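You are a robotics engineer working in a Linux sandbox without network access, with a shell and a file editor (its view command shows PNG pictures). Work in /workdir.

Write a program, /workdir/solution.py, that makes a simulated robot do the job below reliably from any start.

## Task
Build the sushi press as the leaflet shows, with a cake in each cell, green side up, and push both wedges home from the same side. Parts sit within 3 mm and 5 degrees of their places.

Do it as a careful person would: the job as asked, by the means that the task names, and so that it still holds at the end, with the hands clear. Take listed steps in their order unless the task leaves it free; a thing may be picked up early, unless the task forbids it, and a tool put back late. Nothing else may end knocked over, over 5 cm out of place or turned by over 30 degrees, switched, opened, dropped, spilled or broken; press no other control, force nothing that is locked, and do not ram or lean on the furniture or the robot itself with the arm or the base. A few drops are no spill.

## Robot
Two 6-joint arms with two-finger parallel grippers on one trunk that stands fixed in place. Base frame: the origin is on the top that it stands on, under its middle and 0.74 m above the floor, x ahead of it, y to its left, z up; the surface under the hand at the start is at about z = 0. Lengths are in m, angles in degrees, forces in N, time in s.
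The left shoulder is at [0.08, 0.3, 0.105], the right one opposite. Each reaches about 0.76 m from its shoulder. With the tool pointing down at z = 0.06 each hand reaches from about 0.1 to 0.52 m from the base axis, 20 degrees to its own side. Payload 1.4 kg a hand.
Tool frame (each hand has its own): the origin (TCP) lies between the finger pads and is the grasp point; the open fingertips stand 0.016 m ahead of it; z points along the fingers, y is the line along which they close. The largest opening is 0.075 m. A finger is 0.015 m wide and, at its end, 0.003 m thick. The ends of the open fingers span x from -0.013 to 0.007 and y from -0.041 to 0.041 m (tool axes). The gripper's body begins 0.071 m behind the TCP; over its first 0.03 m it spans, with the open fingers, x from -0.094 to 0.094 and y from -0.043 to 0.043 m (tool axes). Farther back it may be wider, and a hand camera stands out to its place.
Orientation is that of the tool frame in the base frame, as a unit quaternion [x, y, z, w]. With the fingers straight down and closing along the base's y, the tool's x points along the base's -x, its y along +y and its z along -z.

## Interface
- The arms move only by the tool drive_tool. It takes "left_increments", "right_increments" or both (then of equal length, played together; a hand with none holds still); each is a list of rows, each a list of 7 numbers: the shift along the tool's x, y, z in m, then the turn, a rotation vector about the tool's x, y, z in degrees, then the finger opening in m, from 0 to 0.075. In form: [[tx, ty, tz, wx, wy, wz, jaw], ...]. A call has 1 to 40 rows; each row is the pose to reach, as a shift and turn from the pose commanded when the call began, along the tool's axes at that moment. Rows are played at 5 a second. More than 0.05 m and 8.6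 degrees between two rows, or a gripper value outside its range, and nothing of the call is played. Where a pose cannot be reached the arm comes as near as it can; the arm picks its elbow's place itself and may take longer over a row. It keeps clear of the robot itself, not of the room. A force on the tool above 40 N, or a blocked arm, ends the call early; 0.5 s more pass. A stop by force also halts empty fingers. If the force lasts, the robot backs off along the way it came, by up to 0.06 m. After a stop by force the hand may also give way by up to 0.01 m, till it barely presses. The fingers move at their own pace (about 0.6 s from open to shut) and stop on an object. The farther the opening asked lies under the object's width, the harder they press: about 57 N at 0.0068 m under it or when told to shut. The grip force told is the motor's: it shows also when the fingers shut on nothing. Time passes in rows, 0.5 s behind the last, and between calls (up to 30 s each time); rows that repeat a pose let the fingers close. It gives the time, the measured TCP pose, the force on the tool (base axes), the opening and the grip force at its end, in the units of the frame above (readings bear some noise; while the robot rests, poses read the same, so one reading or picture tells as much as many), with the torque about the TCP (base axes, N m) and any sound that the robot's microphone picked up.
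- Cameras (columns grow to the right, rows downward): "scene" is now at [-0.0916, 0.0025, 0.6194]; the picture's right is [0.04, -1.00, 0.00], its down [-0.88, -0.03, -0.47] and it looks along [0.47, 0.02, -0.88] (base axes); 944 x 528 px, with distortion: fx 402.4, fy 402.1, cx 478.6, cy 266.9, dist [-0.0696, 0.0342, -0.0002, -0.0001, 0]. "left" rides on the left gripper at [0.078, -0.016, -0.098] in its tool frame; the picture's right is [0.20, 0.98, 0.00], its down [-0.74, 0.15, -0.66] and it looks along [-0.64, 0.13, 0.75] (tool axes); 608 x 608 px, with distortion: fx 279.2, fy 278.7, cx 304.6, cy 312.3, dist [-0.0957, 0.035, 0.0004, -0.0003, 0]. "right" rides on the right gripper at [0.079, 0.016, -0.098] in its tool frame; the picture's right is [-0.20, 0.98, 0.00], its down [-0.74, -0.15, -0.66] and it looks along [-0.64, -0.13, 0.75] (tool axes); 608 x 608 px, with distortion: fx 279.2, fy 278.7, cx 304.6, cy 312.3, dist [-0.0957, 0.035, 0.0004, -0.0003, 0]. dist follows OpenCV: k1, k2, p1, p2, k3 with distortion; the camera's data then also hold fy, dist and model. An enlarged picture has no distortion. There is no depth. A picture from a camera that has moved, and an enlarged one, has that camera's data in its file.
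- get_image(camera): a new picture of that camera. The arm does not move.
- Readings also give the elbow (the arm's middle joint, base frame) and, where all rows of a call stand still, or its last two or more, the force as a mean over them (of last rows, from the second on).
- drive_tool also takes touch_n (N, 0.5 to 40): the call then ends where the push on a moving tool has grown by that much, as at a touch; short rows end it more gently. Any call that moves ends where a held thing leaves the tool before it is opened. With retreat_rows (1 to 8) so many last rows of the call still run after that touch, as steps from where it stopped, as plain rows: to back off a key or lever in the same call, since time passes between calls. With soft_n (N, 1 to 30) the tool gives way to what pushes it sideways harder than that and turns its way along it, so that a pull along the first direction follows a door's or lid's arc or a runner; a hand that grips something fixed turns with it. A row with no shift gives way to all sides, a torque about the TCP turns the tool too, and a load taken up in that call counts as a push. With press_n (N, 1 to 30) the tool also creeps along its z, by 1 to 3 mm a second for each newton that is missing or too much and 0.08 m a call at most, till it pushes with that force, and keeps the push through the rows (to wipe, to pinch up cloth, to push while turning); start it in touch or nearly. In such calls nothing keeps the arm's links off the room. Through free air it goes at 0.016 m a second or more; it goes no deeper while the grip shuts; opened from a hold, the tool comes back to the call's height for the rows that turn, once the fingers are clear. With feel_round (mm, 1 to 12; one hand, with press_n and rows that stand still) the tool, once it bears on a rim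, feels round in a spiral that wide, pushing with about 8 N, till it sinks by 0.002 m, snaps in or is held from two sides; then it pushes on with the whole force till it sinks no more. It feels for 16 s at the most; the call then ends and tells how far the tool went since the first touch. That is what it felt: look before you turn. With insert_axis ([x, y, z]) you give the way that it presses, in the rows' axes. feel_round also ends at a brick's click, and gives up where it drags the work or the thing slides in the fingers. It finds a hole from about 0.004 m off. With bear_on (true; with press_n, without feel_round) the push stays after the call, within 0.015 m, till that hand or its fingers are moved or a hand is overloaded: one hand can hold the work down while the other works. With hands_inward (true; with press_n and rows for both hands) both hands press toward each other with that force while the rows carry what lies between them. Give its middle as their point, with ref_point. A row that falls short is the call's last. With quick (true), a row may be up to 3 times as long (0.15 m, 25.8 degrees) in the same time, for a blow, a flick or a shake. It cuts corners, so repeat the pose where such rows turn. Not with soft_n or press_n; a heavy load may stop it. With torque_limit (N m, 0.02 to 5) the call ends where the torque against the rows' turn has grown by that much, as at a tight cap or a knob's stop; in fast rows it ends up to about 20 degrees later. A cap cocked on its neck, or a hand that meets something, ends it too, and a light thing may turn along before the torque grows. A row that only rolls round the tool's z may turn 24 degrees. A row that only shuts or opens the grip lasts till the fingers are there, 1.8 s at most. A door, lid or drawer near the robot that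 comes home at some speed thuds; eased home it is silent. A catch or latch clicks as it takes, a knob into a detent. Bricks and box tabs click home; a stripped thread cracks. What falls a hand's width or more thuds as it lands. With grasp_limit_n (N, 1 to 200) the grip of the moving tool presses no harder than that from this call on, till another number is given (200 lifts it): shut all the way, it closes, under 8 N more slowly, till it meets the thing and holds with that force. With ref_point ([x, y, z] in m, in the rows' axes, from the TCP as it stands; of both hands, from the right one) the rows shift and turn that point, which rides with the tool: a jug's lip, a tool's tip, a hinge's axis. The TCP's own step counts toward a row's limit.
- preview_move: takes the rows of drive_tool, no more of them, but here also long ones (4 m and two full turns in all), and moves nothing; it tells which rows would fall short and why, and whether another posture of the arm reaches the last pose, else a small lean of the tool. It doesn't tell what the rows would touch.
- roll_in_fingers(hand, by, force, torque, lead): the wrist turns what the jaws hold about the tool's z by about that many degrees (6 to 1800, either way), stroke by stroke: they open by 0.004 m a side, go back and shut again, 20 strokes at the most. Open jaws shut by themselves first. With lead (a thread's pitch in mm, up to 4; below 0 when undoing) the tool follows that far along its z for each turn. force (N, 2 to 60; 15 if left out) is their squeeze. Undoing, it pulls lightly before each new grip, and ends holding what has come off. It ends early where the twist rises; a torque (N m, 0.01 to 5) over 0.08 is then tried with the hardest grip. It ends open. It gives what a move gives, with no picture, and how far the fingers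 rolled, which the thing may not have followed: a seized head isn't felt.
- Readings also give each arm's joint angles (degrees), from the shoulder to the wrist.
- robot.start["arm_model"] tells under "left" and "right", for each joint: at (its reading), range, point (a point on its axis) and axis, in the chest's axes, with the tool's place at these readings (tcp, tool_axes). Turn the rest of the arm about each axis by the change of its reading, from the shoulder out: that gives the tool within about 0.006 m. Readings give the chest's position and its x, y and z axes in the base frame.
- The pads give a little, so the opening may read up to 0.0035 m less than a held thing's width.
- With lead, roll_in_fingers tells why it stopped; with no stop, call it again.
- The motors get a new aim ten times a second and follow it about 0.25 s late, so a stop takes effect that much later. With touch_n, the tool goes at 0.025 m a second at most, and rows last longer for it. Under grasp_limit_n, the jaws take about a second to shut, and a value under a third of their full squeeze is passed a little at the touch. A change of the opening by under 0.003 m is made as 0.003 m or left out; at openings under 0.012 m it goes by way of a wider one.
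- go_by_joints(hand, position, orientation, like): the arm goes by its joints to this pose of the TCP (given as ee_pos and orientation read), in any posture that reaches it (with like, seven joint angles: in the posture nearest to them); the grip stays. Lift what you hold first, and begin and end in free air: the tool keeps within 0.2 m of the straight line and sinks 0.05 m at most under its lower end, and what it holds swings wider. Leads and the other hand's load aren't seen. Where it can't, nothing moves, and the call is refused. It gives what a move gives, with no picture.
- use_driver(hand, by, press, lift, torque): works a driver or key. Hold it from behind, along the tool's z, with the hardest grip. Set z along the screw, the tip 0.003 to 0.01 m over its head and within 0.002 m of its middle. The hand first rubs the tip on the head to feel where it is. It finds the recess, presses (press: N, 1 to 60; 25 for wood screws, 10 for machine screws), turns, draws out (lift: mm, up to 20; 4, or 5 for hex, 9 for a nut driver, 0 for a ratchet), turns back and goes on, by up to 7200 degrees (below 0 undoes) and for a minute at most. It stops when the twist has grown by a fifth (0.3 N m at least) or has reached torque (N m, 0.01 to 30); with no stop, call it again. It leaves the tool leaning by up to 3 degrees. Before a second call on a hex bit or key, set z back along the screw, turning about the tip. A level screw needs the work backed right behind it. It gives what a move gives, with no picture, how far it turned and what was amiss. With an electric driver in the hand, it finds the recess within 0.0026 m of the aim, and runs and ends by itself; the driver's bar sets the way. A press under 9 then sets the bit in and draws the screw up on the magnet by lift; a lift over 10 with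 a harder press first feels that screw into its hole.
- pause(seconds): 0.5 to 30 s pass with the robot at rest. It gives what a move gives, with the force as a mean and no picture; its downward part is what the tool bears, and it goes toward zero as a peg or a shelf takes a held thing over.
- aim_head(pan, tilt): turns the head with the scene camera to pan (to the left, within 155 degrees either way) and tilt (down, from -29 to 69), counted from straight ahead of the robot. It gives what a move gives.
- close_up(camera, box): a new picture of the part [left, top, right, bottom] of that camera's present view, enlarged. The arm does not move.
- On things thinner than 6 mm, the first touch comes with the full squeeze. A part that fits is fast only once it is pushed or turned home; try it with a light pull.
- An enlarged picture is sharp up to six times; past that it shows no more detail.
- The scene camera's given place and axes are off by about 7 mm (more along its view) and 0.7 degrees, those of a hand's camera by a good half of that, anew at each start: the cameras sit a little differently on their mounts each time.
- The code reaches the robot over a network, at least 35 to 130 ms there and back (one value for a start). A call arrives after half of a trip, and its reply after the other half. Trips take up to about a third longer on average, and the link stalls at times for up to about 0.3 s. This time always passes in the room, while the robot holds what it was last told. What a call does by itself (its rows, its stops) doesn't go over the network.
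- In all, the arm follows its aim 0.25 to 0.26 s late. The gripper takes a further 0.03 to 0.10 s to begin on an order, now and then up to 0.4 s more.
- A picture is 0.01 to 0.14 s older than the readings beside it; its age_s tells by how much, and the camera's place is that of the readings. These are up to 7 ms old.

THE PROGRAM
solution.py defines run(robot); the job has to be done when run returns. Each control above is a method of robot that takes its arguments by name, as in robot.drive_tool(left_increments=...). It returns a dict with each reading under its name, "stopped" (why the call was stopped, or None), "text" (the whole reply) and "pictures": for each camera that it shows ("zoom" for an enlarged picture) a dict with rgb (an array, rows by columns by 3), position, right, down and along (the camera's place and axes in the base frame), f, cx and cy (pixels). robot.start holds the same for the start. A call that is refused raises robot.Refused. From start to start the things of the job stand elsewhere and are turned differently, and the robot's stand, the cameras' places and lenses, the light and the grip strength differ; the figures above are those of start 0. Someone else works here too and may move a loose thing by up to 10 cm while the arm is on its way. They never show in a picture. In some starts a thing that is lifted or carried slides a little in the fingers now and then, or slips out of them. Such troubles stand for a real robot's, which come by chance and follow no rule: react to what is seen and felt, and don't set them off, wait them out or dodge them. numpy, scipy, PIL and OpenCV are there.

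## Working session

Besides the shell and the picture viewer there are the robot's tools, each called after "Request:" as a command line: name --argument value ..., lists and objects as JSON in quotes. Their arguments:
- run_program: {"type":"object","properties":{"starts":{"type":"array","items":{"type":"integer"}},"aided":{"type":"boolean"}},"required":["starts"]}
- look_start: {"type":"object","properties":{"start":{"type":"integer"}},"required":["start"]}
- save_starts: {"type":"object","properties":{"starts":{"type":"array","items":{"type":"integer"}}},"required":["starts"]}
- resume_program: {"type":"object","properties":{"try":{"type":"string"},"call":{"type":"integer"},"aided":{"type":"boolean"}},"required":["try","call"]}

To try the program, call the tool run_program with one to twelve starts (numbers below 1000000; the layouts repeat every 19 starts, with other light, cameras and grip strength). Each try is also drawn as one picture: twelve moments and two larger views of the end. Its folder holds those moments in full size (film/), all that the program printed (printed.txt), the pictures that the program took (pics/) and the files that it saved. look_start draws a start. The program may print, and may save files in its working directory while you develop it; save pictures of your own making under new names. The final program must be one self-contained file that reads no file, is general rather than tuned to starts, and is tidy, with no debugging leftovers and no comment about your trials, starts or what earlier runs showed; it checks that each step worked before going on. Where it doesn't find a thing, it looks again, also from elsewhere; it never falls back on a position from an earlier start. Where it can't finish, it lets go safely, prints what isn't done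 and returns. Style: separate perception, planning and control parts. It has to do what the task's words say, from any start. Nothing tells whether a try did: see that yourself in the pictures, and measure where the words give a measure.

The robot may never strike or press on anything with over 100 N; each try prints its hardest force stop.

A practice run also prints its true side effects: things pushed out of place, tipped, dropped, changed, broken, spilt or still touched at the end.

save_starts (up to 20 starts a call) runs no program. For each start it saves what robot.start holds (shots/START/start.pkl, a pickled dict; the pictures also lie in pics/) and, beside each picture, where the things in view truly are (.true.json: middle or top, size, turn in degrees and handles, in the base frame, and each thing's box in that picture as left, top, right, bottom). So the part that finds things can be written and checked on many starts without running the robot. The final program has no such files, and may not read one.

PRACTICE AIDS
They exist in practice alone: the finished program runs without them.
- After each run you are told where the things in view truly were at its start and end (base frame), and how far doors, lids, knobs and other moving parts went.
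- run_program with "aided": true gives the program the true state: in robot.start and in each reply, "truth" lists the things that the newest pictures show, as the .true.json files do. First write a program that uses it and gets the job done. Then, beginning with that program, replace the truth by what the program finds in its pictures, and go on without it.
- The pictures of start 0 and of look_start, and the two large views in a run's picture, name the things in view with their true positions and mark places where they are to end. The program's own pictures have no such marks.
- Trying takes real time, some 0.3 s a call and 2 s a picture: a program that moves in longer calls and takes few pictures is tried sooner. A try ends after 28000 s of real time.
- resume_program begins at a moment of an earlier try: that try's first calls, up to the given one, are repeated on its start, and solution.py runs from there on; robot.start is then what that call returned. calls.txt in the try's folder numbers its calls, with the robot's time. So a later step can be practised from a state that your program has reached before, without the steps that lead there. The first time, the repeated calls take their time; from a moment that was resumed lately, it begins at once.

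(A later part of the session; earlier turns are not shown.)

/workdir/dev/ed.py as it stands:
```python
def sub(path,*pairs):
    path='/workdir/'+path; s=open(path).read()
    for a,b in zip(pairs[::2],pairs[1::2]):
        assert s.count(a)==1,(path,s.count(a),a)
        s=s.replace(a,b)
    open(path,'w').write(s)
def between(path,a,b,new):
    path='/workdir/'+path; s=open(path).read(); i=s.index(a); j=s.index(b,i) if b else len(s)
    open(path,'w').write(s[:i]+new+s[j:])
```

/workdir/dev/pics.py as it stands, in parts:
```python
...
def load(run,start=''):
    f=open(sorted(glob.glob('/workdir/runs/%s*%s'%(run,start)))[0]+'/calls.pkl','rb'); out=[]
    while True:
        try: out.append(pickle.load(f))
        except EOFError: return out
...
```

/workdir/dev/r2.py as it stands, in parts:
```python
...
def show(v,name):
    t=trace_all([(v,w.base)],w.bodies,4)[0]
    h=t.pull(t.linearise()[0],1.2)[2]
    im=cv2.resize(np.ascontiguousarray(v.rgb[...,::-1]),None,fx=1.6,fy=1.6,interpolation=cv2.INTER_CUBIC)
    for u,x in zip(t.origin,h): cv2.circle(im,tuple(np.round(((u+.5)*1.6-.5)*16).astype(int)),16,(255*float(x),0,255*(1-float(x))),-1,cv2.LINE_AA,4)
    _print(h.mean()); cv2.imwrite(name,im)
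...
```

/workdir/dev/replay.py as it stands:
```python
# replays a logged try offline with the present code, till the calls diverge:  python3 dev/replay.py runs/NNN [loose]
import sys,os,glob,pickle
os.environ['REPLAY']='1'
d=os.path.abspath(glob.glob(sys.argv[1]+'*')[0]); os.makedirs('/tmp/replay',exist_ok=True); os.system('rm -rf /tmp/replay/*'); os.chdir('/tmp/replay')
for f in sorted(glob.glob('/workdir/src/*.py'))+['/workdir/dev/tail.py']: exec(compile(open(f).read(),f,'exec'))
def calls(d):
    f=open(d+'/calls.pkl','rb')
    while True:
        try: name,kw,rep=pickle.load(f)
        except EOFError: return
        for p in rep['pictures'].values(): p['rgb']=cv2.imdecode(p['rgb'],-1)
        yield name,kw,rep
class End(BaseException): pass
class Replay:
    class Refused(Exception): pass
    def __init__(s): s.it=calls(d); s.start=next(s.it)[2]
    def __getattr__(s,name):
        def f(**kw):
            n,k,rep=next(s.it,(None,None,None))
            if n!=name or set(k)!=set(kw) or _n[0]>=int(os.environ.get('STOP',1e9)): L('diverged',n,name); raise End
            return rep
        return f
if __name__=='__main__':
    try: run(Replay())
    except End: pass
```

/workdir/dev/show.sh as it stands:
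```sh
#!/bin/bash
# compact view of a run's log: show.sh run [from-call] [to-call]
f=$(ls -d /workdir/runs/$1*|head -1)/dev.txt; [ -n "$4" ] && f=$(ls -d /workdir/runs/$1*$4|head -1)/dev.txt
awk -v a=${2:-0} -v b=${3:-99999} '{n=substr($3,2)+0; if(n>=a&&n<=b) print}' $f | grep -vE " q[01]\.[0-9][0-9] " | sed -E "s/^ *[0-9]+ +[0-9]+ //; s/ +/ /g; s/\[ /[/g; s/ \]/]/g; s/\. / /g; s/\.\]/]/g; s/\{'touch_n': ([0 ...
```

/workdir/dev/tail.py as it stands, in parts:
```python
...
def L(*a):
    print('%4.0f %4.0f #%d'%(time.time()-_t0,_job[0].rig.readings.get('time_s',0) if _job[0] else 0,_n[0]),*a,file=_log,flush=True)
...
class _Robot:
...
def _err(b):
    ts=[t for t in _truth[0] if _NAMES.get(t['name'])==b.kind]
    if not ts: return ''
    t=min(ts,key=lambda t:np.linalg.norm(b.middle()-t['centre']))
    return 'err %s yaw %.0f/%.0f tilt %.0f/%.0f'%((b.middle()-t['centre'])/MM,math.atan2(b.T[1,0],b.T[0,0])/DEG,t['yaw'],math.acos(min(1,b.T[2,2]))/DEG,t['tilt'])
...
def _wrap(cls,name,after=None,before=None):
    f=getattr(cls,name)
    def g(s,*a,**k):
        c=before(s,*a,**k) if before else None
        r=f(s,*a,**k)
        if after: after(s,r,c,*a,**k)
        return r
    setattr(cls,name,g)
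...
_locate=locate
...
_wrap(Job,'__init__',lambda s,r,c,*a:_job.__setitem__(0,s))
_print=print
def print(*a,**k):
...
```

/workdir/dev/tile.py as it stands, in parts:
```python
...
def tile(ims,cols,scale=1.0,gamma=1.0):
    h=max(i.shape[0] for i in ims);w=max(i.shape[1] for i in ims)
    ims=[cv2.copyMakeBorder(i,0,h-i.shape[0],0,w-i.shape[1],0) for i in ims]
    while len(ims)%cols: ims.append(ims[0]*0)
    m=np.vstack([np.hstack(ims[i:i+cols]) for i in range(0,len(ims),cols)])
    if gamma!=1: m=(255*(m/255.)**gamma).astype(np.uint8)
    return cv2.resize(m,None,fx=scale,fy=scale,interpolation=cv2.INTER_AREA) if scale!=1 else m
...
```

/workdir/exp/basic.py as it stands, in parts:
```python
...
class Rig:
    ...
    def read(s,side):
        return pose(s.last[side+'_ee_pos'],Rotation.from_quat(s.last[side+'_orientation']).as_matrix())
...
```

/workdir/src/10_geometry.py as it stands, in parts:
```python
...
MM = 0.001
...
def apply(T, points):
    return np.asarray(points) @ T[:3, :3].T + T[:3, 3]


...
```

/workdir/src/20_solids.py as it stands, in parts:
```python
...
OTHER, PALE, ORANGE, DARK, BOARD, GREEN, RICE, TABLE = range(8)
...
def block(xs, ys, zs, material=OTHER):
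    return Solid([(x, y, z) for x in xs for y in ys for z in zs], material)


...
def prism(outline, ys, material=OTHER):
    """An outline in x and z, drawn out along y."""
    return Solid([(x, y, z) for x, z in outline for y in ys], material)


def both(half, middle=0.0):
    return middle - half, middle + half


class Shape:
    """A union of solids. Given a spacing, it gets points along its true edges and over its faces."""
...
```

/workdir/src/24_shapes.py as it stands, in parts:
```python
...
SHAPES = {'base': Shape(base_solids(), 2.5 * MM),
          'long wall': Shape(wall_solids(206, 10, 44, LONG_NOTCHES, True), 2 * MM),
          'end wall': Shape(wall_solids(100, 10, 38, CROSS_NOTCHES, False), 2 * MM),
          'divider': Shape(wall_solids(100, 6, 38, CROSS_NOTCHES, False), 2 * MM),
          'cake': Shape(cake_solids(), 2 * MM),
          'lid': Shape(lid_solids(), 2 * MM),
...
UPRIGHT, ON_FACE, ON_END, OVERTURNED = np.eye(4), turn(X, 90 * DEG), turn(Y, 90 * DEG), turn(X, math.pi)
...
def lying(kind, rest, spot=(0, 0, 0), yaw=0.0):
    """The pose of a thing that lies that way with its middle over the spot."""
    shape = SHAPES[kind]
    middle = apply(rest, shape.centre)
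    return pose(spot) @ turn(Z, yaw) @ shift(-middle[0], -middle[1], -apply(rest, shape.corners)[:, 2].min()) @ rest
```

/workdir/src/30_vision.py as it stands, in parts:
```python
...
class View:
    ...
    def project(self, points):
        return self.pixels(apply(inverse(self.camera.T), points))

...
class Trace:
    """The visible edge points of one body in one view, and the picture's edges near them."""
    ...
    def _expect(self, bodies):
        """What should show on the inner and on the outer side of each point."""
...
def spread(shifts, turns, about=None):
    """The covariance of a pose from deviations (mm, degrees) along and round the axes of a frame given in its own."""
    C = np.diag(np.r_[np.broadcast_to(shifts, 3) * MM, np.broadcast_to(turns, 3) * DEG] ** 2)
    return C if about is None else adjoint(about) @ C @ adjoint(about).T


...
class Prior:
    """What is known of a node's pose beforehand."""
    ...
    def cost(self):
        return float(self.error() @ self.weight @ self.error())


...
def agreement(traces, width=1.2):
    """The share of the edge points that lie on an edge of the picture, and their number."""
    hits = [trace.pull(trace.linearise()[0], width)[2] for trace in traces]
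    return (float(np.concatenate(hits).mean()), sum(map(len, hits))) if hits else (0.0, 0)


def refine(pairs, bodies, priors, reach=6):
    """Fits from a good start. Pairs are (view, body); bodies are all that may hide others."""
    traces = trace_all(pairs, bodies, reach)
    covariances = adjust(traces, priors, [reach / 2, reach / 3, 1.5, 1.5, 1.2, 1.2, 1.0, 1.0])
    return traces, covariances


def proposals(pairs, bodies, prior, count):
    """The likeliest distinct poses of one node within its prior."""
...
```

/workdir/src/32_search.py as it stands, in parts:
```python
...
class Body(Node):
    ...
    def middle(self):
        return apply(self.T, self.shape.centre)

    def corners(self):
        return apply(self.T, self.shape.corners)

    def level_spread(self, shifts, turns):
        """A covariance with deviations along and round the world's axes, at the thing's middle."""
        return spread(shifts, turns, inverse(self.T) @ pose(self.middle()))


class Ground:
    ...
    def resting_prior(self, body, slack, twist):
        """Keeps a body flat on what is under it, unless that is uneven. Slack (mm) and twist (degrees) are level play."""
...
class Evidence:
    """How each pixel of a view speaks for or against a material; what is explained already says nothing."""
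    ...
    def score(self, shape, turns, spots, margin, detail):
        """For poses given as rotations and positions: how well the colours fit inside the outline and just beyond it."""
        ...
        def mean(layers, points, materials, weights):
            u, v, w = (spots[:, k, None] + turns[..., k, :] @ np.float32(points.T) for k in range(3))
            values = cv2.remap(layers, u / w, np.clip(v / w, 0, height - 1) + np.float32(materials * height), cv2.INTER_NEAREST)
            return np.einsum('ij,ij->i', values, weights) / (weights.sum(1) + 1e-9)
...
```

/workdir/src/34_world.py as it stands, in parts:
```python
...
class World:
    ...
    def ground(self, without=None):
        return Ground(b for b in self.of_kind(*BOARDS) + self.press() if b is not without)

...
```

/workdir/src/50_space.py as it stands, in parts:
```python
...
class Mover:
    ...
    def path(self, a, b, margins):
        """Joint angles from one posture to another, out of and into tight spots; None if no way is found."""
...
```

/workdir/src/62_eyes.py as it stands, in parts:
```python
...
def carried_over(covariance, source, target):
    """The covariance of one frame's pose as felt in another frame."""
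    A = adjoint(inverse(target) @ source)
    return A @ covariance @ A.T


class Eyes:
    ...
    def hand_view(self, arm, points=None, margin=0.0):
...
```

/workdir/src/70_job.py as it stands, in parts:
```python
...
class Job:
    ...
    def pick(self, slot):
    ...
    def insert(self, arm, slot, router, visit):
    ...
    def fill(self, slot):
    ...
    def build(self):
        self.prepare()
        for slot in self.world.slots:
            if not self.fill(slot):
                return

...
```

View /workdir/dev/a.png

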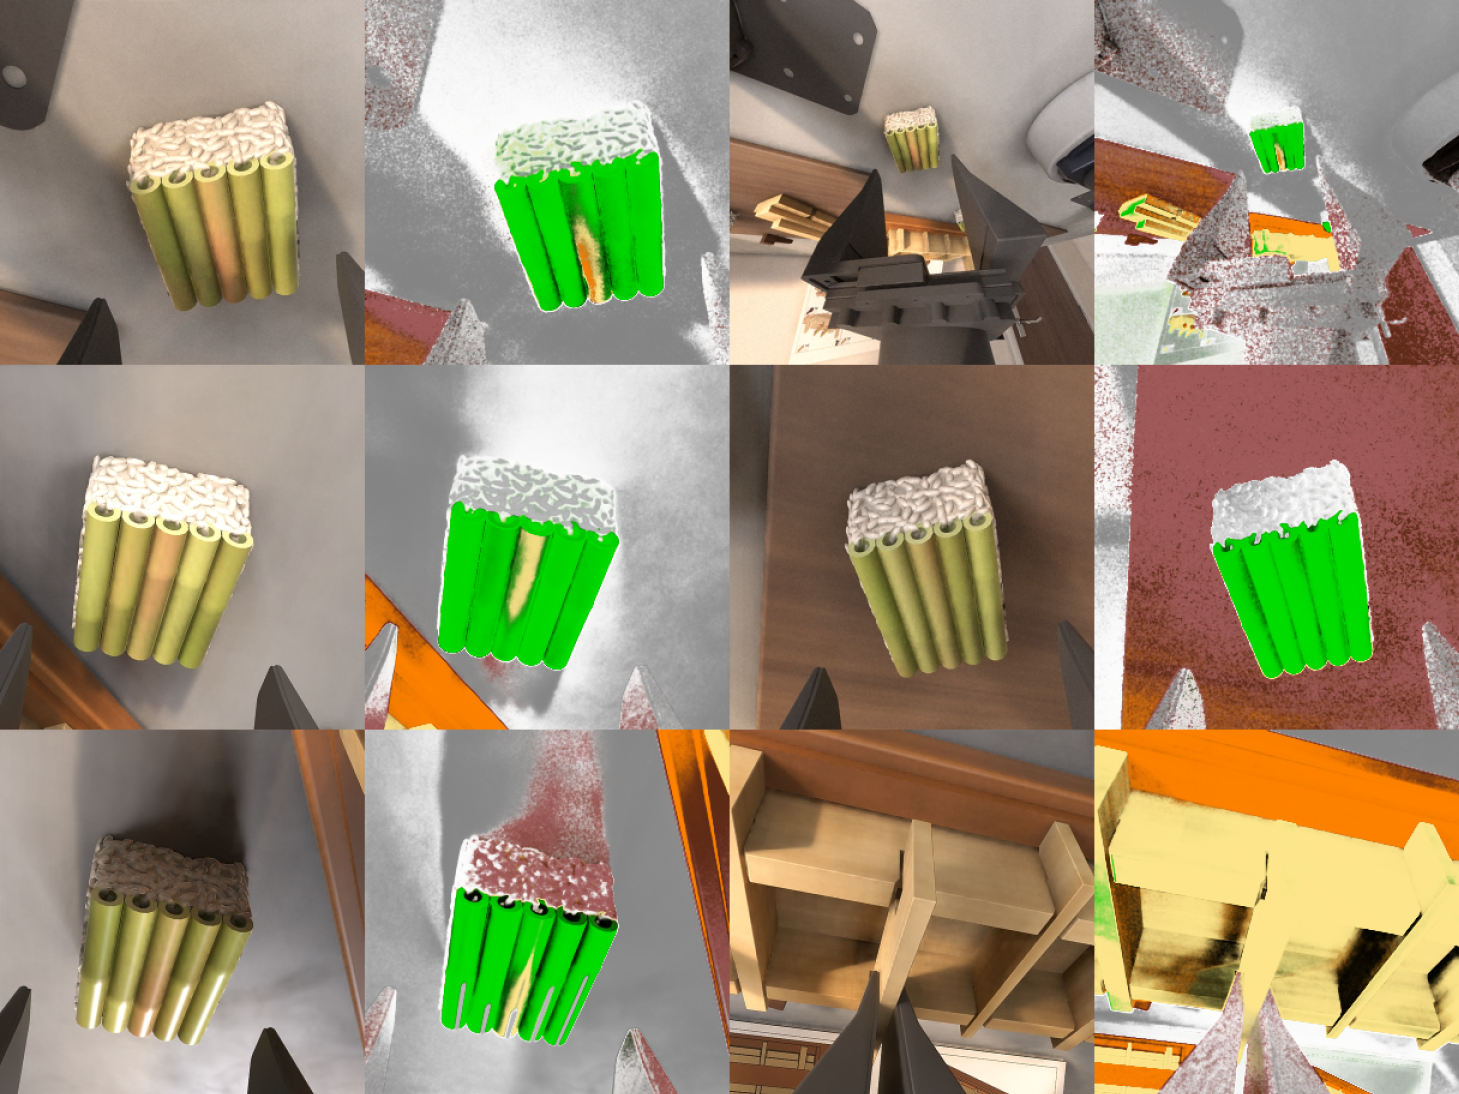

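```bash
cd /workdir && python3 - <<'E'
import sys; sys.path.insert(0,'/workdir/dev')
from ed import *
between('dev/tail.py','_print=print',None,'''import io
class _P(pickle.Pickler):
    def persistent_id(s,o):
        if isinstance(o,Shape): return next(k for k,v in SHAPES.items() if v is o)
        if isinstance(o,_Robot): return '@robot'
        if isinstance(o,type) and globals().get(o.__name__) is o: return '@'+o.__name__
        if isinstance(o,np.ndarray) and o.dtype==np.uint8 and o.ndim==3: return ('rgb',o.shape)
def _unsnap(data,robot):
    class U(pickle.Unpickler):
        def persistent_load(s,k):
            return np.broadcast_to(np.uint8(0),k[1]) if isinstance(k,tuple) else robot if k=='@robot' else globals()[k[1:]] if k[0]=='@' else SHAPES[k]
    return U(io.BytesIO(data)).load()
def _snap(tag,*extra):
    b=io.BytesIO(); _P(b).dump((_job[0],extra,_truth[0]))
    with open('snaps.pkl','ab') as f: pickle.dump((_n[0],tag,b.getvalue()),f)
def _snaps(d):
    f=open(d+'/snaps.pkl','rb'); out=[]
    while True:
        try: out.append(pickle.load(f))
        except EOFError: return out
_SNAP=[True]
for _name in ('fit_loose','find_again','fit_seated','fit_held','fit_press'):
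    _wrap(Eyes,_name,None,lambda s,arm,*a,_name=_name,**k:_SNAP[0] and _snap(_name,arm,*[x for x in a if not isinstance(x,(View,list))]))
for _name in ('pick','put'):
    _wrap(Job,_name,None,lambda s,*a,_name=_name:_SNAP[0] and _snap(_name,*a))
_print=print
def print(*a,**k):
    _print(*a,**k)
    if not k: L('!!',*a)
_run=run; _Job=Job
def run(robot):
    global Job
    robot=_Robot(robot)
    if robot.start['time_s']>0:
        d,n=open('/workdir/dev/resume.txt').read().split(); _n[0]=int(n)
        job=_unsnap([x for x in _snaps(d) if x[0]==int(n) and x[1] in('pick','put')][0][2],robot)[0]; _job[0]=job
        for k,v in _Job(job).__dict__.items() if 0 else (): pass
        Job=lambda robot:job; _Job.prepare=lambda s:None
        if os.path.exists('/workdir/dev/patch.py'): exec(open('/workdir/dev/patch.py').read(),globals(),dict(job=job))
    try: _run(robot)
    except Exception: print(traceback.format_exc()[-1500:])
    L('end')
''')
sub('dev/tail.py','''        for k,v in _Job(job).__dict__.items() if 0 else (): pass
''','')
sub('src/70_job.py','''            if not self.fill(slot):''','''            if not slot.body and not self.fill(slot):''')
E
time STOP=454 python3 dev/replay.py runs/012; tail -2 /tmp/replay/dev.txt; ls -la /tmp/replay/snaps.pkl
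```

```text
right end wall: the end wall does not show in the fingers.
right divider: the press does not show where it should.
The right divider stuck 14 mm short of its place.
The right divider stuck 14 mm short of its place.
The right divider stuck 13 mm short of its place.
The right divider stuck 14 mm short of its place.
right divider: the press does not show where it should.
middle cake: the fingers did not close on the cake as they should.
middle cake: the fingers did not close on the cake as they should.
middle cake: the fingers did not close on the cake as they should.
Not in place: middle cake, left cake, right cake, lid, bar, left wedge, right wedge.
 237  995 #454 !! Not in place: middle cake, left cake, right cake, lid, bar, left wedge, right wedge.
 237  995 #454 end
-rw-r--r-- 1 agent agent 4520189 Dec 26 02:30 /tmp/replay/snaps.pkl
real	4m0.775s
user	4m53.500s
sys	0m4.935s
```

```bash
cd /workdir && cp /tmp/replay/snaps.pkl runs/012_start1/ && cat > dev/off.py <<'E'
# offline access to the snapshots of a run with the present code
import sys,os,glob,pickle; sys.path.insert(0,'/workdir')
os.environ['REPLAY']='1'; os.makedirs('/tmp/off',exist_ok=True); os.system('rm -rf /tmp/off/ov'); os.chdir('/tmp/off')
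for f in sorted(glob.glob('/workdir/src/*.py'))+['/workdir/dev/tail.py']: exec(compile(open(f).read(),f,'exec'))
from dev.pics import *; from dev.tile import tile
_SNAP[0]=False; _log=sys.stdout
class Fake:
    def __init__(s,calls): s.calls=calls
    def close_up(s,**kw):
        _n[0]+=1; c=s.calls[_n[0]-s.first]; assert c[0]=='close_up',c[0]
        return dict(c[2],pictures={'zoom':pic(c)})
    class Refused(Exception): pass
def states(run,tags,pick=lambda n:True,start=''):
    d=sorted(glob.glob('/workdir/runs/%s*%s'%(run,start)))[0]; calls=load(run,start); fake=Fake(calls); sn=_snaps(d)
    fake.first=sn[0][0] if calls[0][2]['time_s']>0 else 0
    for n,tag,data in sn:
        if tag in tags.split() and pick(n):
            job,extra,truth=_unsnap(data,fake); _job[0]=job; _truth[0]=truth; _n[0]=n-(tag in('fit_held','fit_press'))
            yield n,tag,job,extra
def show(files,cols=4,scale=.62): cv2.imwrite('/workdir/dev/a.png',tile([cv2.imread(f) for f in files],cols,scale))
E
cat > dev/t1.py <<'E'
exec(open('/workdir/dev/off.py').read())
for n,tag,job,(arm,body) in states('012','fit_loose',lambda n:n>330):
    w=job.world; e=job.eyes; view=e.hand_view(arm,body.corners(),22*MM)
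    cp,prior=e._expect(arm),w.ground().resting_prior(body,2,2)
    play=carried_over(cp.covariance,arm.camera.T,body.T)+spread(1.5,min(4.0,0.1/body.shape.radius)); pr=Prior(body,prior.covariance+play)
    _print(n,_err(body),np.sqrt(np.diag(pr.covariance))[:3]/MM); ev=Evidence(view,[])
    for T in proposals([(view,body)],w.bodies,pr,5):
        body.T=T; refine([(view,body)],w.bodies,[pr],7); t,_=refine([(view,body)],w.bodies,[pr],4)
        _print('   %.2f %d'%agreement(t),'cost %.1f'%pr.cost(),'col %.2f'%ev.score(body.shape,body.T[None,:3,:3],body.T[None,:3,3],1.5*MM,400)[0],_err(body))
E
python3 dev/t1.py
```

```text
341 err [-98.5  -8.6  -1. ] yaw 112/-62 tilt 1/0 [3.3 3.2 2.3]
   0.01 275 cost 0.1 col -0.05 err [-98.2  -8.5  -0.5] yaw 112/-62 tilt 0/0
   0.01 277 cost 0.2 col -0.06 err [-97.7  -9.3  -0.4] yaw 112/-62 tilt 0/0
   0.01 276 cost 0.2 col -0.02 err [-98.5  -9.8  -1.2] yaw 112/-62 tilt 1/0
   0.01 276 cost 0.2 col -0.05 err [-98.1  -9.8  -0.7] yaw 112/-62 tilt 1/0
   0.01 276 cost 0.1 col -0.04 err [-98.8  -8.8  -0.7] yaw 112/-62 tilt 1/0
346 err [-1.  -5.5 -0.1] yaw 129/-53 tilt 0/0 [3.  2.8 2.1]
   0.48 296 cost 15.0 col 0.43 err [ 2.7  0.7 -5.8] yaw 127/-53 tilt 1/0
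   0.45 296 cost 19.1 col 0.46 err [ 2.8  0.4 -7.4] yaw 127/-53 tilt 2/0
   0.49 296 cost 16.1 col 0.43 err [ 2.9  0.8 -6. ] yaw 127/-53 tilt 1/0
   0.43 296 cost 15.4 col 0.46 err [ 2.5  0.6 -6. ] yaw 127/-53 tilt 2/0
   0.49 296 cost 15.1 col 0.43 err [ 2.8  0.7 -5.8] yaw 127/-53 tilt 1/0
355 err [-1.7 -1.5 -0.8] yaw 142/142 tilt 1/0 [2.9 2.8 2. ]
   0.61 301 cost 13.1 col 0.61 err [ 1.2  0.9 -7.1] yaw 142/142 tilt 1/0
   0.55 353 cost 15.4 col 0.65 err [ 1.2  1.5 -7.7] yaw 142/142 tilt 1/0
   0.55 384 cost 13.9 col 0.61 err [ 1.2  0.9 -7.2] yaw 142/142 tilt 2/0
   0.55 350 cost 16.0 col 0.67 err [ 1.3  1.6 -7.8] yaw 142/142 tilt 1/0
   0.54 353 cost 15.2 col 0.65 err [ 1.2  1.4 -7.6] yaw 142/142 tilt 1/0
376 err [ 0.8 -5.3 -0.4] yaw 119/-62 tilt 1/0 [3.2 3.2 2.3]
   0.62 268 cost 11.6 col 0.80 err [ 4.6 -0.3 -6. ] yaw 119/-62 tilt 1/0
   0.60 266 cost 10.3 col 0.80 err [ 4.3 -0.5 -5.7] yaw 119/-62 tilt 1/0
   0.62 268 cost 11.2 col 0.80 err [ 4.5 -0.4 -5.9] yaw 119/-62 tilt 1/0
   0.62 268 cost 10.9 col 0.81 err [ 4.4 -0.4 -5.8] yaw 119/-62 tilt 1/0
   0.62 268 cost 11.5 col 0.79 err [ 4.6 -0.3 -6. ] yaw 119/-62 tilt 1/0
395 err [-1.9 -4.3 -0.3] yaw 128/-53 tilt 0/0 [3.  2.8 2.1]
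   0.51 296 cost 10.8 col 0.51 err [ 2.3  1.  -4.5] yaw 127/-53 tilt 1/0
   0.42 296 cost 11.3 col 0.53 err [ 1.7  0.6 -4.9] yaw 127/-53 tilt 2/0
   0.50 296 cost 11.1 col 0.51 err [ 2.4  1.  -4.5] yaw 127/-53 tilt 1/0
   0.37 296 cost 9.9 col 0.41 err [ 0.6 -0.6 -5.7] yaw 127/-53 tilt 1/0
   0.51 296 cost 11.2 col 0.51 err [ 2.4  1.  -4.6] yaw 127/-53 tilt 1/0
400 err [ 2.4 -1.8 -0.9] yaw 119/-61 tilt 0/0 [3. 3. 2.]
   0.66 275 cost 1.3 col 0.69 err [ 4.5 -3.  -2.1] yaw 120/-61 tilt 1/0
   0.66 275 cost 1.4 col 0.69 err [ 4.6 -3.  -2.1] yaw 120/-61 tilt 1/0
   0.66 275 cost 1.3 col 0.68 err [ 4.5 -3.  -2.1] yaw 120/-61 tilt 1/0
   0.66 275 cost 1.4 col 0.68 err [ 4.5 -3.  -2.1] yaw 120/-61 tilt 1/0
   0.66 275 cost 1.2 col 0.69 err [ 4.4 -3.1 -2. ] yaw 120/-61 tilt 1/0
421 err [ 3.5 -1.6 -0.7] yaw 120/-61 tilt 1/0 [2.9 2.9 2. ]
   0.35 272 cost 1.3 col 0.60 err [ 3.1  1.7 -0.7] yaw 120/-61 tilt 1/0
   0.35 272 cost 1.4 col 0.60 err [ 3.4  1.7 -1. ] yaw 120/-61 tilt 1/0
   0.35 273 cost 1.3 col 0.60 err [ 3.   1.6 -0.7] yaw 120/-61 tilt 1/0
   0.34 273 cost 1.7 col 0.59 err [ 2.9  1.8 -0.4] yaw 120/-61 tilt 1/0
   0.35 273 cost 1.4 col 0.60 err [ 2.8  1.7 -0.4] yaw 120/-61 tilt 1/0
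426 err [-0.5 -5.9 -0.1] yaw 128/-53 tilt 0/0 [3.  2.8 2.1]
   0.42 296 cost 12.1 col 0.52 err [ 1.1  0.7 -4.6] yaw 127/-53 tilt 2/0
   0.39 296 cost 13.8 col 0.49 err [ 0.5  0.4 -4.6] yaw 128/-53 tilt 4/0
   0.46 296 cost 12.8 col 0.49 err [ 1.4  1.  -4.4] yaw 127/-53 tilt 2/0
   0.36 296 cost 10.6 col 0.36 err [-0.8 -1.3 -5.8] yaw 127/-53 tilt 1/0
   0.34 296 cost 10.0 col 0.36 err [-1.7 -2.  -5.8] yaw 127/-53 tilt 1/0
435 err [-0.7  0.4 -1.3] yaw 142/142 tilt 0/0 [2.9 2.9 2. ]
   0.31 305 cost 6.2 col 0.39 err [ 0.4 -2.2 -5.7] yaw 143/142 tilt 1/0
   0.47 384 cost 15.4 col 0.61 err [-3.9 -7.5 -5.4] yaw 142/142 tilt 3/0
   0.42 350 cost 13.8 col 0.51 err [-3.7 -7.5 -5.2] yaw 142/142 tilt 1/0
   0.26 305 cost 7.8 col 0.33 err [ 3.   1.  -6.1] yaw 142/142 tilt 2/0
   0.44 301 cost 12.1 col 0.54 err [-3.5 -7.1 -4.8] yaw 142/142 tilt 1/0
449 err [ 2.6 -7.5 -0.3] yaw 121/-61 tilt 0/0 [2.9 2.9 2. ]
   0.38 271 cost 9.8 col 0.60 err [ 7.6 -2.7 -3. ] yaw 120/-61 tilt 3/0
   0.39 271 cost 8.5 col 0.60 err [ 7.4 -2.9 -2.6] yaw 120/-61 tilt 2/0
   0.37 271 cost 9.6 col 0.66 err [ 6.8 -3.5 -4.1] yaw 120/-61 tilt 3/0
   0.39 271 cost 8.0 col 0.67 err [ 6.6 -3.5 -3.7] yaw 120/-61 tilt 4/0
   0.39 271 cost 9.1 col 0.58 err [ 7.5 -2.9 -2.7] yaw 120/-61 tilt 3/0
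```

```bash
cd /workdir && cat > dev/t2.py <<'E'
exec(open('/workdir/dev/off.py').read())
ims=[]
for n,tag,job,(arm,body) in states('012','fit_loose',lambda n:n in(346,355,376,435)):
    w=job.world; e=job.eyes; view=e.hand_view(arm,body.corners(),22*MM)
    t=min([t for t in _truth[0] if 'cake' in t['name'] and 'board' not in t['name']],key=lambda t:np.linalg.norm(body.middle()-t['centre']))
    _print(t['size'],t['centre'])
    body.T=lying('cake',UPRIGHT,np.array(t['centre'])*(1,1,0)+(0,0,t['centre'][2]-.015-.0022),math.atan2(body.T[1,0],body.T[0,0]))
    r=_locate([(view,body)],w.bodies,Prior(body,body.level_spread((3,3,.05),(.2,.2,2))),5); _print(n,r[:2],_err(body))
    t=Trace(view,body,w.bodies,2000); im=cv2.resize((255*(view.rgb[...,::-1]/255)**.8).astype(np.uint8),None,fx=2,fy=2,interpolation=cv2.INTER_CUBIC); uv=view.project(apply(body.T,t.points))
    for u in uv: cv2.circle(im,tuple(np.round((u*2+.5)*16).astype(int)),22,(255,0,0),-1,cv2.LINE_AA,4)
    c=(uv.max(0)+uv.min(0)).astype(int); ims.append(cv2.getRectSubPix(im,(760,760),tuple(map(float,c))))
cv2.imwrite('/workdir/dev/a.png',tile(ims,2,1))
E
python3 dev/t2.py
```

```text
[0.045, 0.05, 0.03] [0.088, -0.145, 0.015]
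346 (0.37519948677247333, 296) err [ 0.8 -1.7 -2.3] yaw 127/-53 tilt 0/0
[0.045, 0.05, 0.03] [0.215, 0.049, 0.015]
355 (0.41034863195540616, 300) err [-1.3 -2.2 -2.3] yaw 142/142 tilt 0/0
[0.045, 0.05, 0.03] [0.338, -0.37, 0.023]
376 (0.5073685654766207, 272) err [ 1.5 -1.1 -2.3] yaw 119/-62 tilt 0/0
[0.045, 0.05, 0.03] [0.216, 0.048, 0.015]
435 (0.39789413401718005, 300) err [-2.3 -4.8 -2.3] yaw 142/142 tilt 0/0
```

View /workdir/dev/a.png

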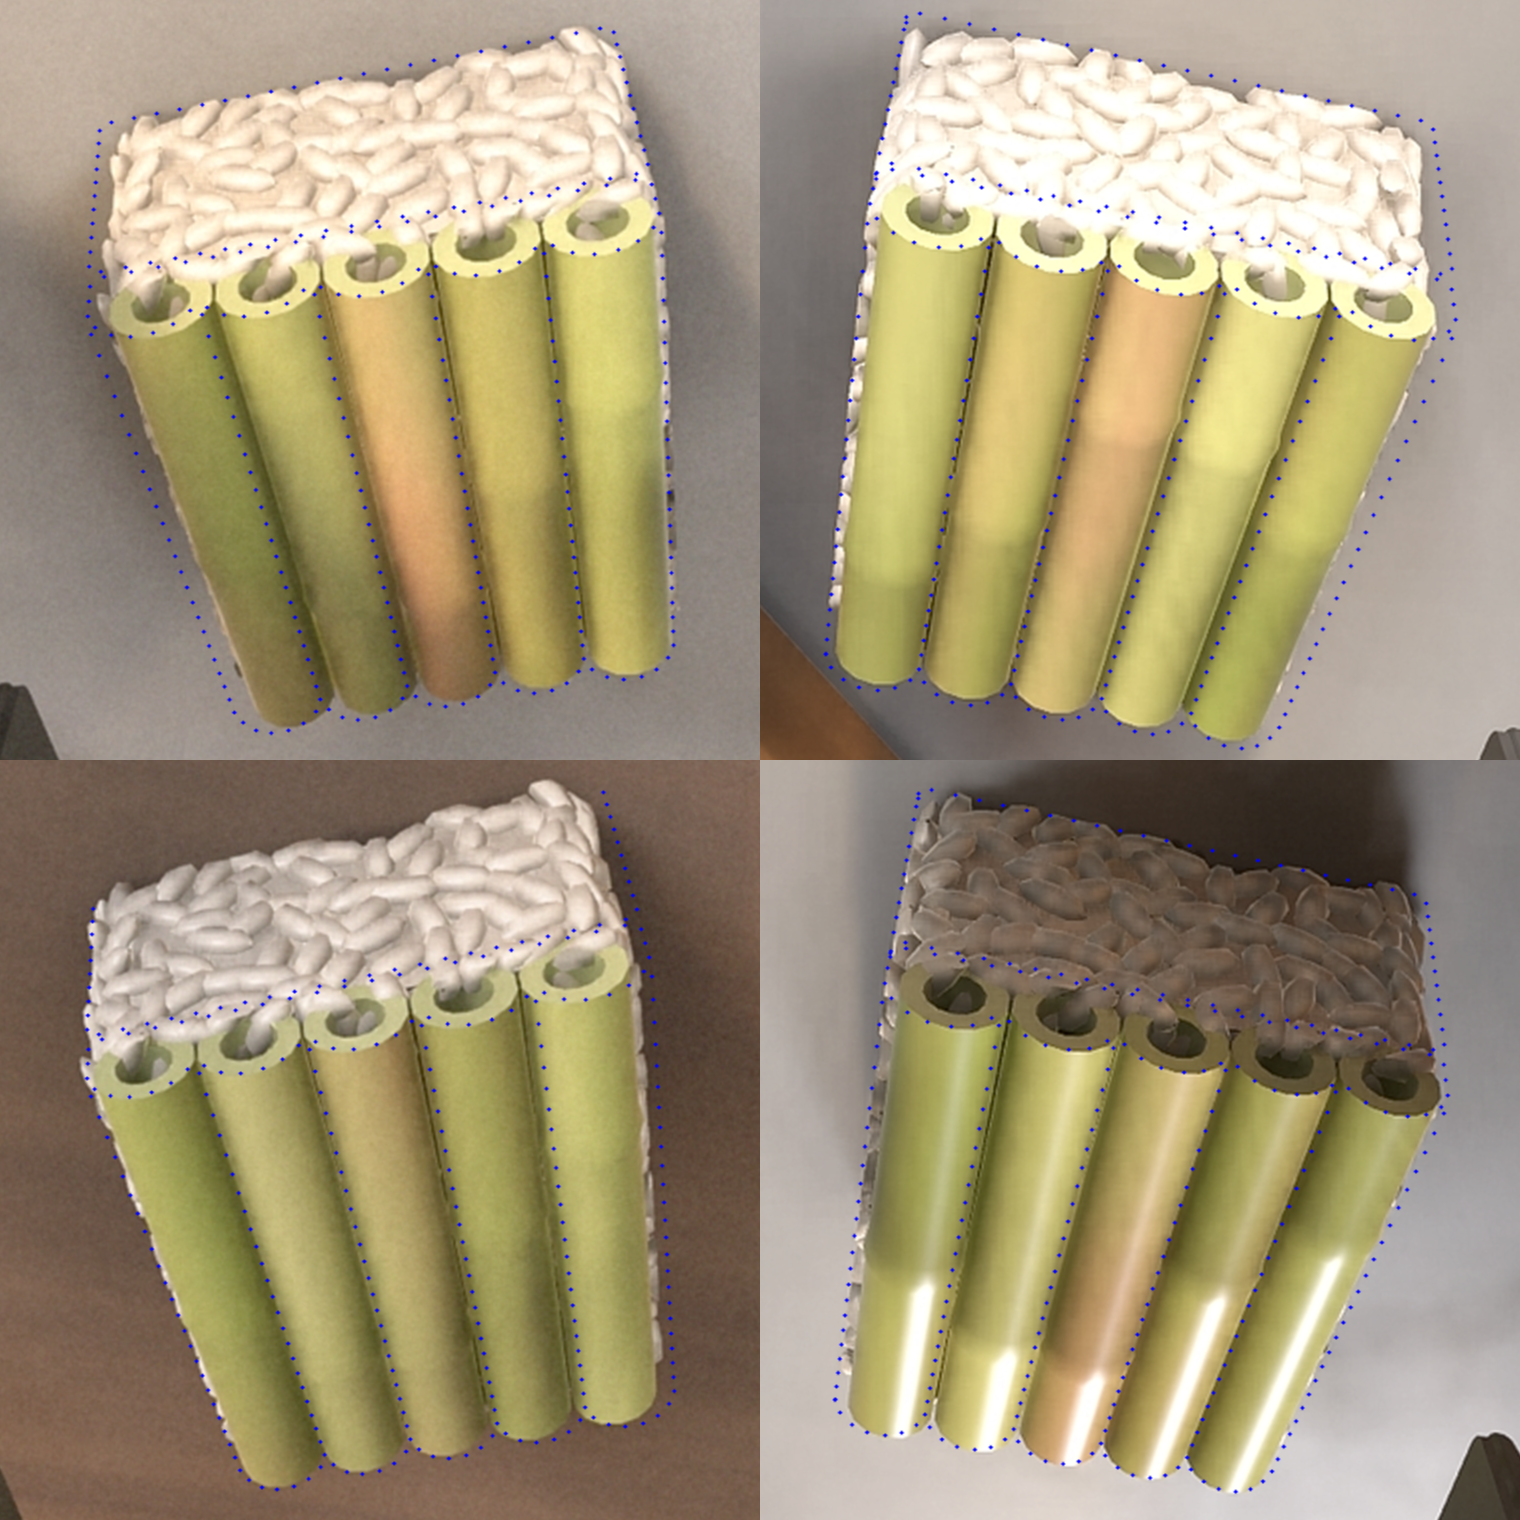

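```bash
cd /workdir && cat > dev/t3.py <<'E'
exec(open('/workdir/dev/off.py').read())
data=[]
for n,tag,job,(arm,body) in states('012','fit_loose',lambda n:n in(346,355,376,395,400,426,435)):
    w=job.world; e=job.eyes; view=e.hand_view(arm,body.corners(),22*MM)
    t=min([t for t in _truth[0] if 'cake' in t['name'] and 'board' not in t['name']],key=lambda t:np.linalg.norm(body.middle()-t['centre']))
    data.append((view,body,lying('cake',UPRIGHT,np.array(t['centre'])*(1,1,0)+(0,0,t['centre'][2]-.015-.0022),math.atan2(body.T[1,0],body.T[0,0]))))
def test(pitch,r,L,rx,ry,rz,N,ph):
    ang=(np.arange(N)+ph)*2*math.pi/N
    sh=Shape([block(both(rx),both(ry),(0,rz),RICE)]+[prism([(k*pitch+r*math.cos(a),29.8-r+r*math.sin(a)) for a in ang],both(L),GREEN) for k in range(-2,3)],2*MM)
    out=[];dz=[]
    for view,body,T in data:
        body.shape=sh; body.T=T
        out.append(_locate([(view,body)],[body],Prior(body,body.level_spread((3,3,2),(.5,.5,2))),3)[0]); dz.append((body.T[2,3]-T[2,3])/MM)
    _print(pitch,r,L,rx,ry,rz,N,ph,len(sh.points),np.round(np.array(out)*100),'%.3f'%np.mean(out),np.array(dz))
test(8.6,4.25,24,22,24.3,23,12,.5)
test(8.6,4.25,24,22,24.3,23,12,0)
test(8.6,4.35,24,22,24.3,23,8,.5)
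test(8.6,4.25,23.6,22,24.3,23,12,.5)
test(8.6,4.25,24,21.6,23.8,23,12,.5)
test(8.6,4.25,24,22,24.3,22,12,.5)
test(8.6,4.25,24,22,24.3,24,12,.5)
test(8.6,4.1,24,22,24.3,23,12,.5)
test(8.5,4.2,23.6,21.8,24,23,12,.5)
E
python3 dev/t3.py
```

```text
8.6 4.25 24 22 24.3 23 12 0.5 1078 [53. 66. 61. 53. 66. 54. 50.] 0.575 [0.6 0.2 0.9 2.2 5.4 2.4 2.2]
8.6 4.25 24 22 24.3 23 12 0 1188 [51. 63. 66. 50. 63. 51. 52.] 0.565 [0.8 0.2 1.3 2.4 5.5 2.5 2.2]
8.6 4.35 24 22 24.3 23 8 0.5 898 [48. 64. 59. 49. 61. 49. 49.] 0.542 [0.8 0.2 1.1 2.4 5.4 2.4 2.1]
8.6 4.25 23.6 22 24.3 23 12 0.5 1046 [53. 66. 62. 53. 63. 53. 49.] 0.571 [0.9 0.4 1.2 2.5 5.6 2.7 2.4]
8.6 4.25 24 21.6 23.8 23 12 0.5 1074 [55. 63. 64. 52. 65. 52. 47.] 0.568 [0.7 0.6 1.3 2.6 5.7 2.7 2.5]
8.6 4.25 24 22 24.3 22 12 0.5 1338 [52. 65. 61. 53. 62. 53. 48.] 0.563 [0.6 0.2 1.  2.2 5.3 2.4 2.1]
8.6 4.25 24 22 24.3 24 12 0.5 1062 [52. 67. 60. 53. 64. 53. 51.] 0.571 [0.6 0.1 1.  2.3 5.3 2.4 2.2]
8.6 4.1 24 22 24.3 23 12 0.5 1178 [46. 61. 54. 46. 56. 46. 47.] 0.510 [0.9 0.4 1.1 2.5 5.5 2.6 2.5]
8.5 4.2 23.6 21.8 24 23 12 0.5 1046 [53. 67. 62. 54. 63. 54. 50.] 0.576 [1.7 1.3 2.1 3.4 6.5 3.5 3.3]
```

```bash
cd /workdir && wc -l src/*.py dev/*.py && cat mk.sh
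```

```text
## Control facts (run 009): stiffness ~2.3 N/mm; settle +-0.5 mm; touch_n=4 stops at contact; rows relative to *reading* (stateless). Park q=(+-115,5,5,75,0,0), head (-3,58) sees nearly all.
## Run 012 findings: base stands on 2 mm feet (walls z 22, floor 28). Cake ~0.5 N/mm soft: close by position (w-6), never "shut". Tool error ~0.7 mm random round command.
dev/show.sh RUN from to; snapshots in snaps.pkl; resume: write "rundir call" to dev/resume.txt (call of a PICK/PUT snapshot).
    96 src/10_geometry.py
   128 src/20_solids.py
    43 src/22_robot_shapes.py
    98 src/24_shapes.py
   375 src/30_vision.py
   208 src/32_search.py
    85 src/34_world.py
   131 src/40_kinematics.py
   194 src/50_space.py
    97 src/52_grips.py
   280 src/54_routes.py
   143 src/60_arms.py
   233 src/62_eyes.py
   281 src/70_job.py
    21 dev/c1.py
    19 dev/c2.py
    21 dev/c3.py
    24 dev/d1.py
     9 dev/ed.py
    11 dev/f1.py
    23 dev/f2.py
    34 dev/f3.py
    23 dev/f4.py
    25 dev/f5.py
    13 dev/f6.py
    20 dev/f7.py
    10 dev/fake.py
    22 dev/g1.py
    13 dev/k1.py
    24 dev/lib.py
    35 dev/m1.py
    20 dev/off.py
    30 dev/p1.py
    17 dev/p2.py
     9 dev/pics.py
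    42 dev/pmodels.py
    26 dev/r1.py
    23 dev/r2.py
    11 dev/r3.py
    25 dev/replay.py
    28 dev/s1.py
     7 dev/s2.py
    25 dev/s3.py
     9 dev/t1.py
    12 dev/t2.py
    23 dev/t3.py
   125 dev/tail.py
    11 dev/tile.py
    66 dev/vlib.py
  3248 total
#!/bin/bash
cat "$@" > /workdir/solution.py
```

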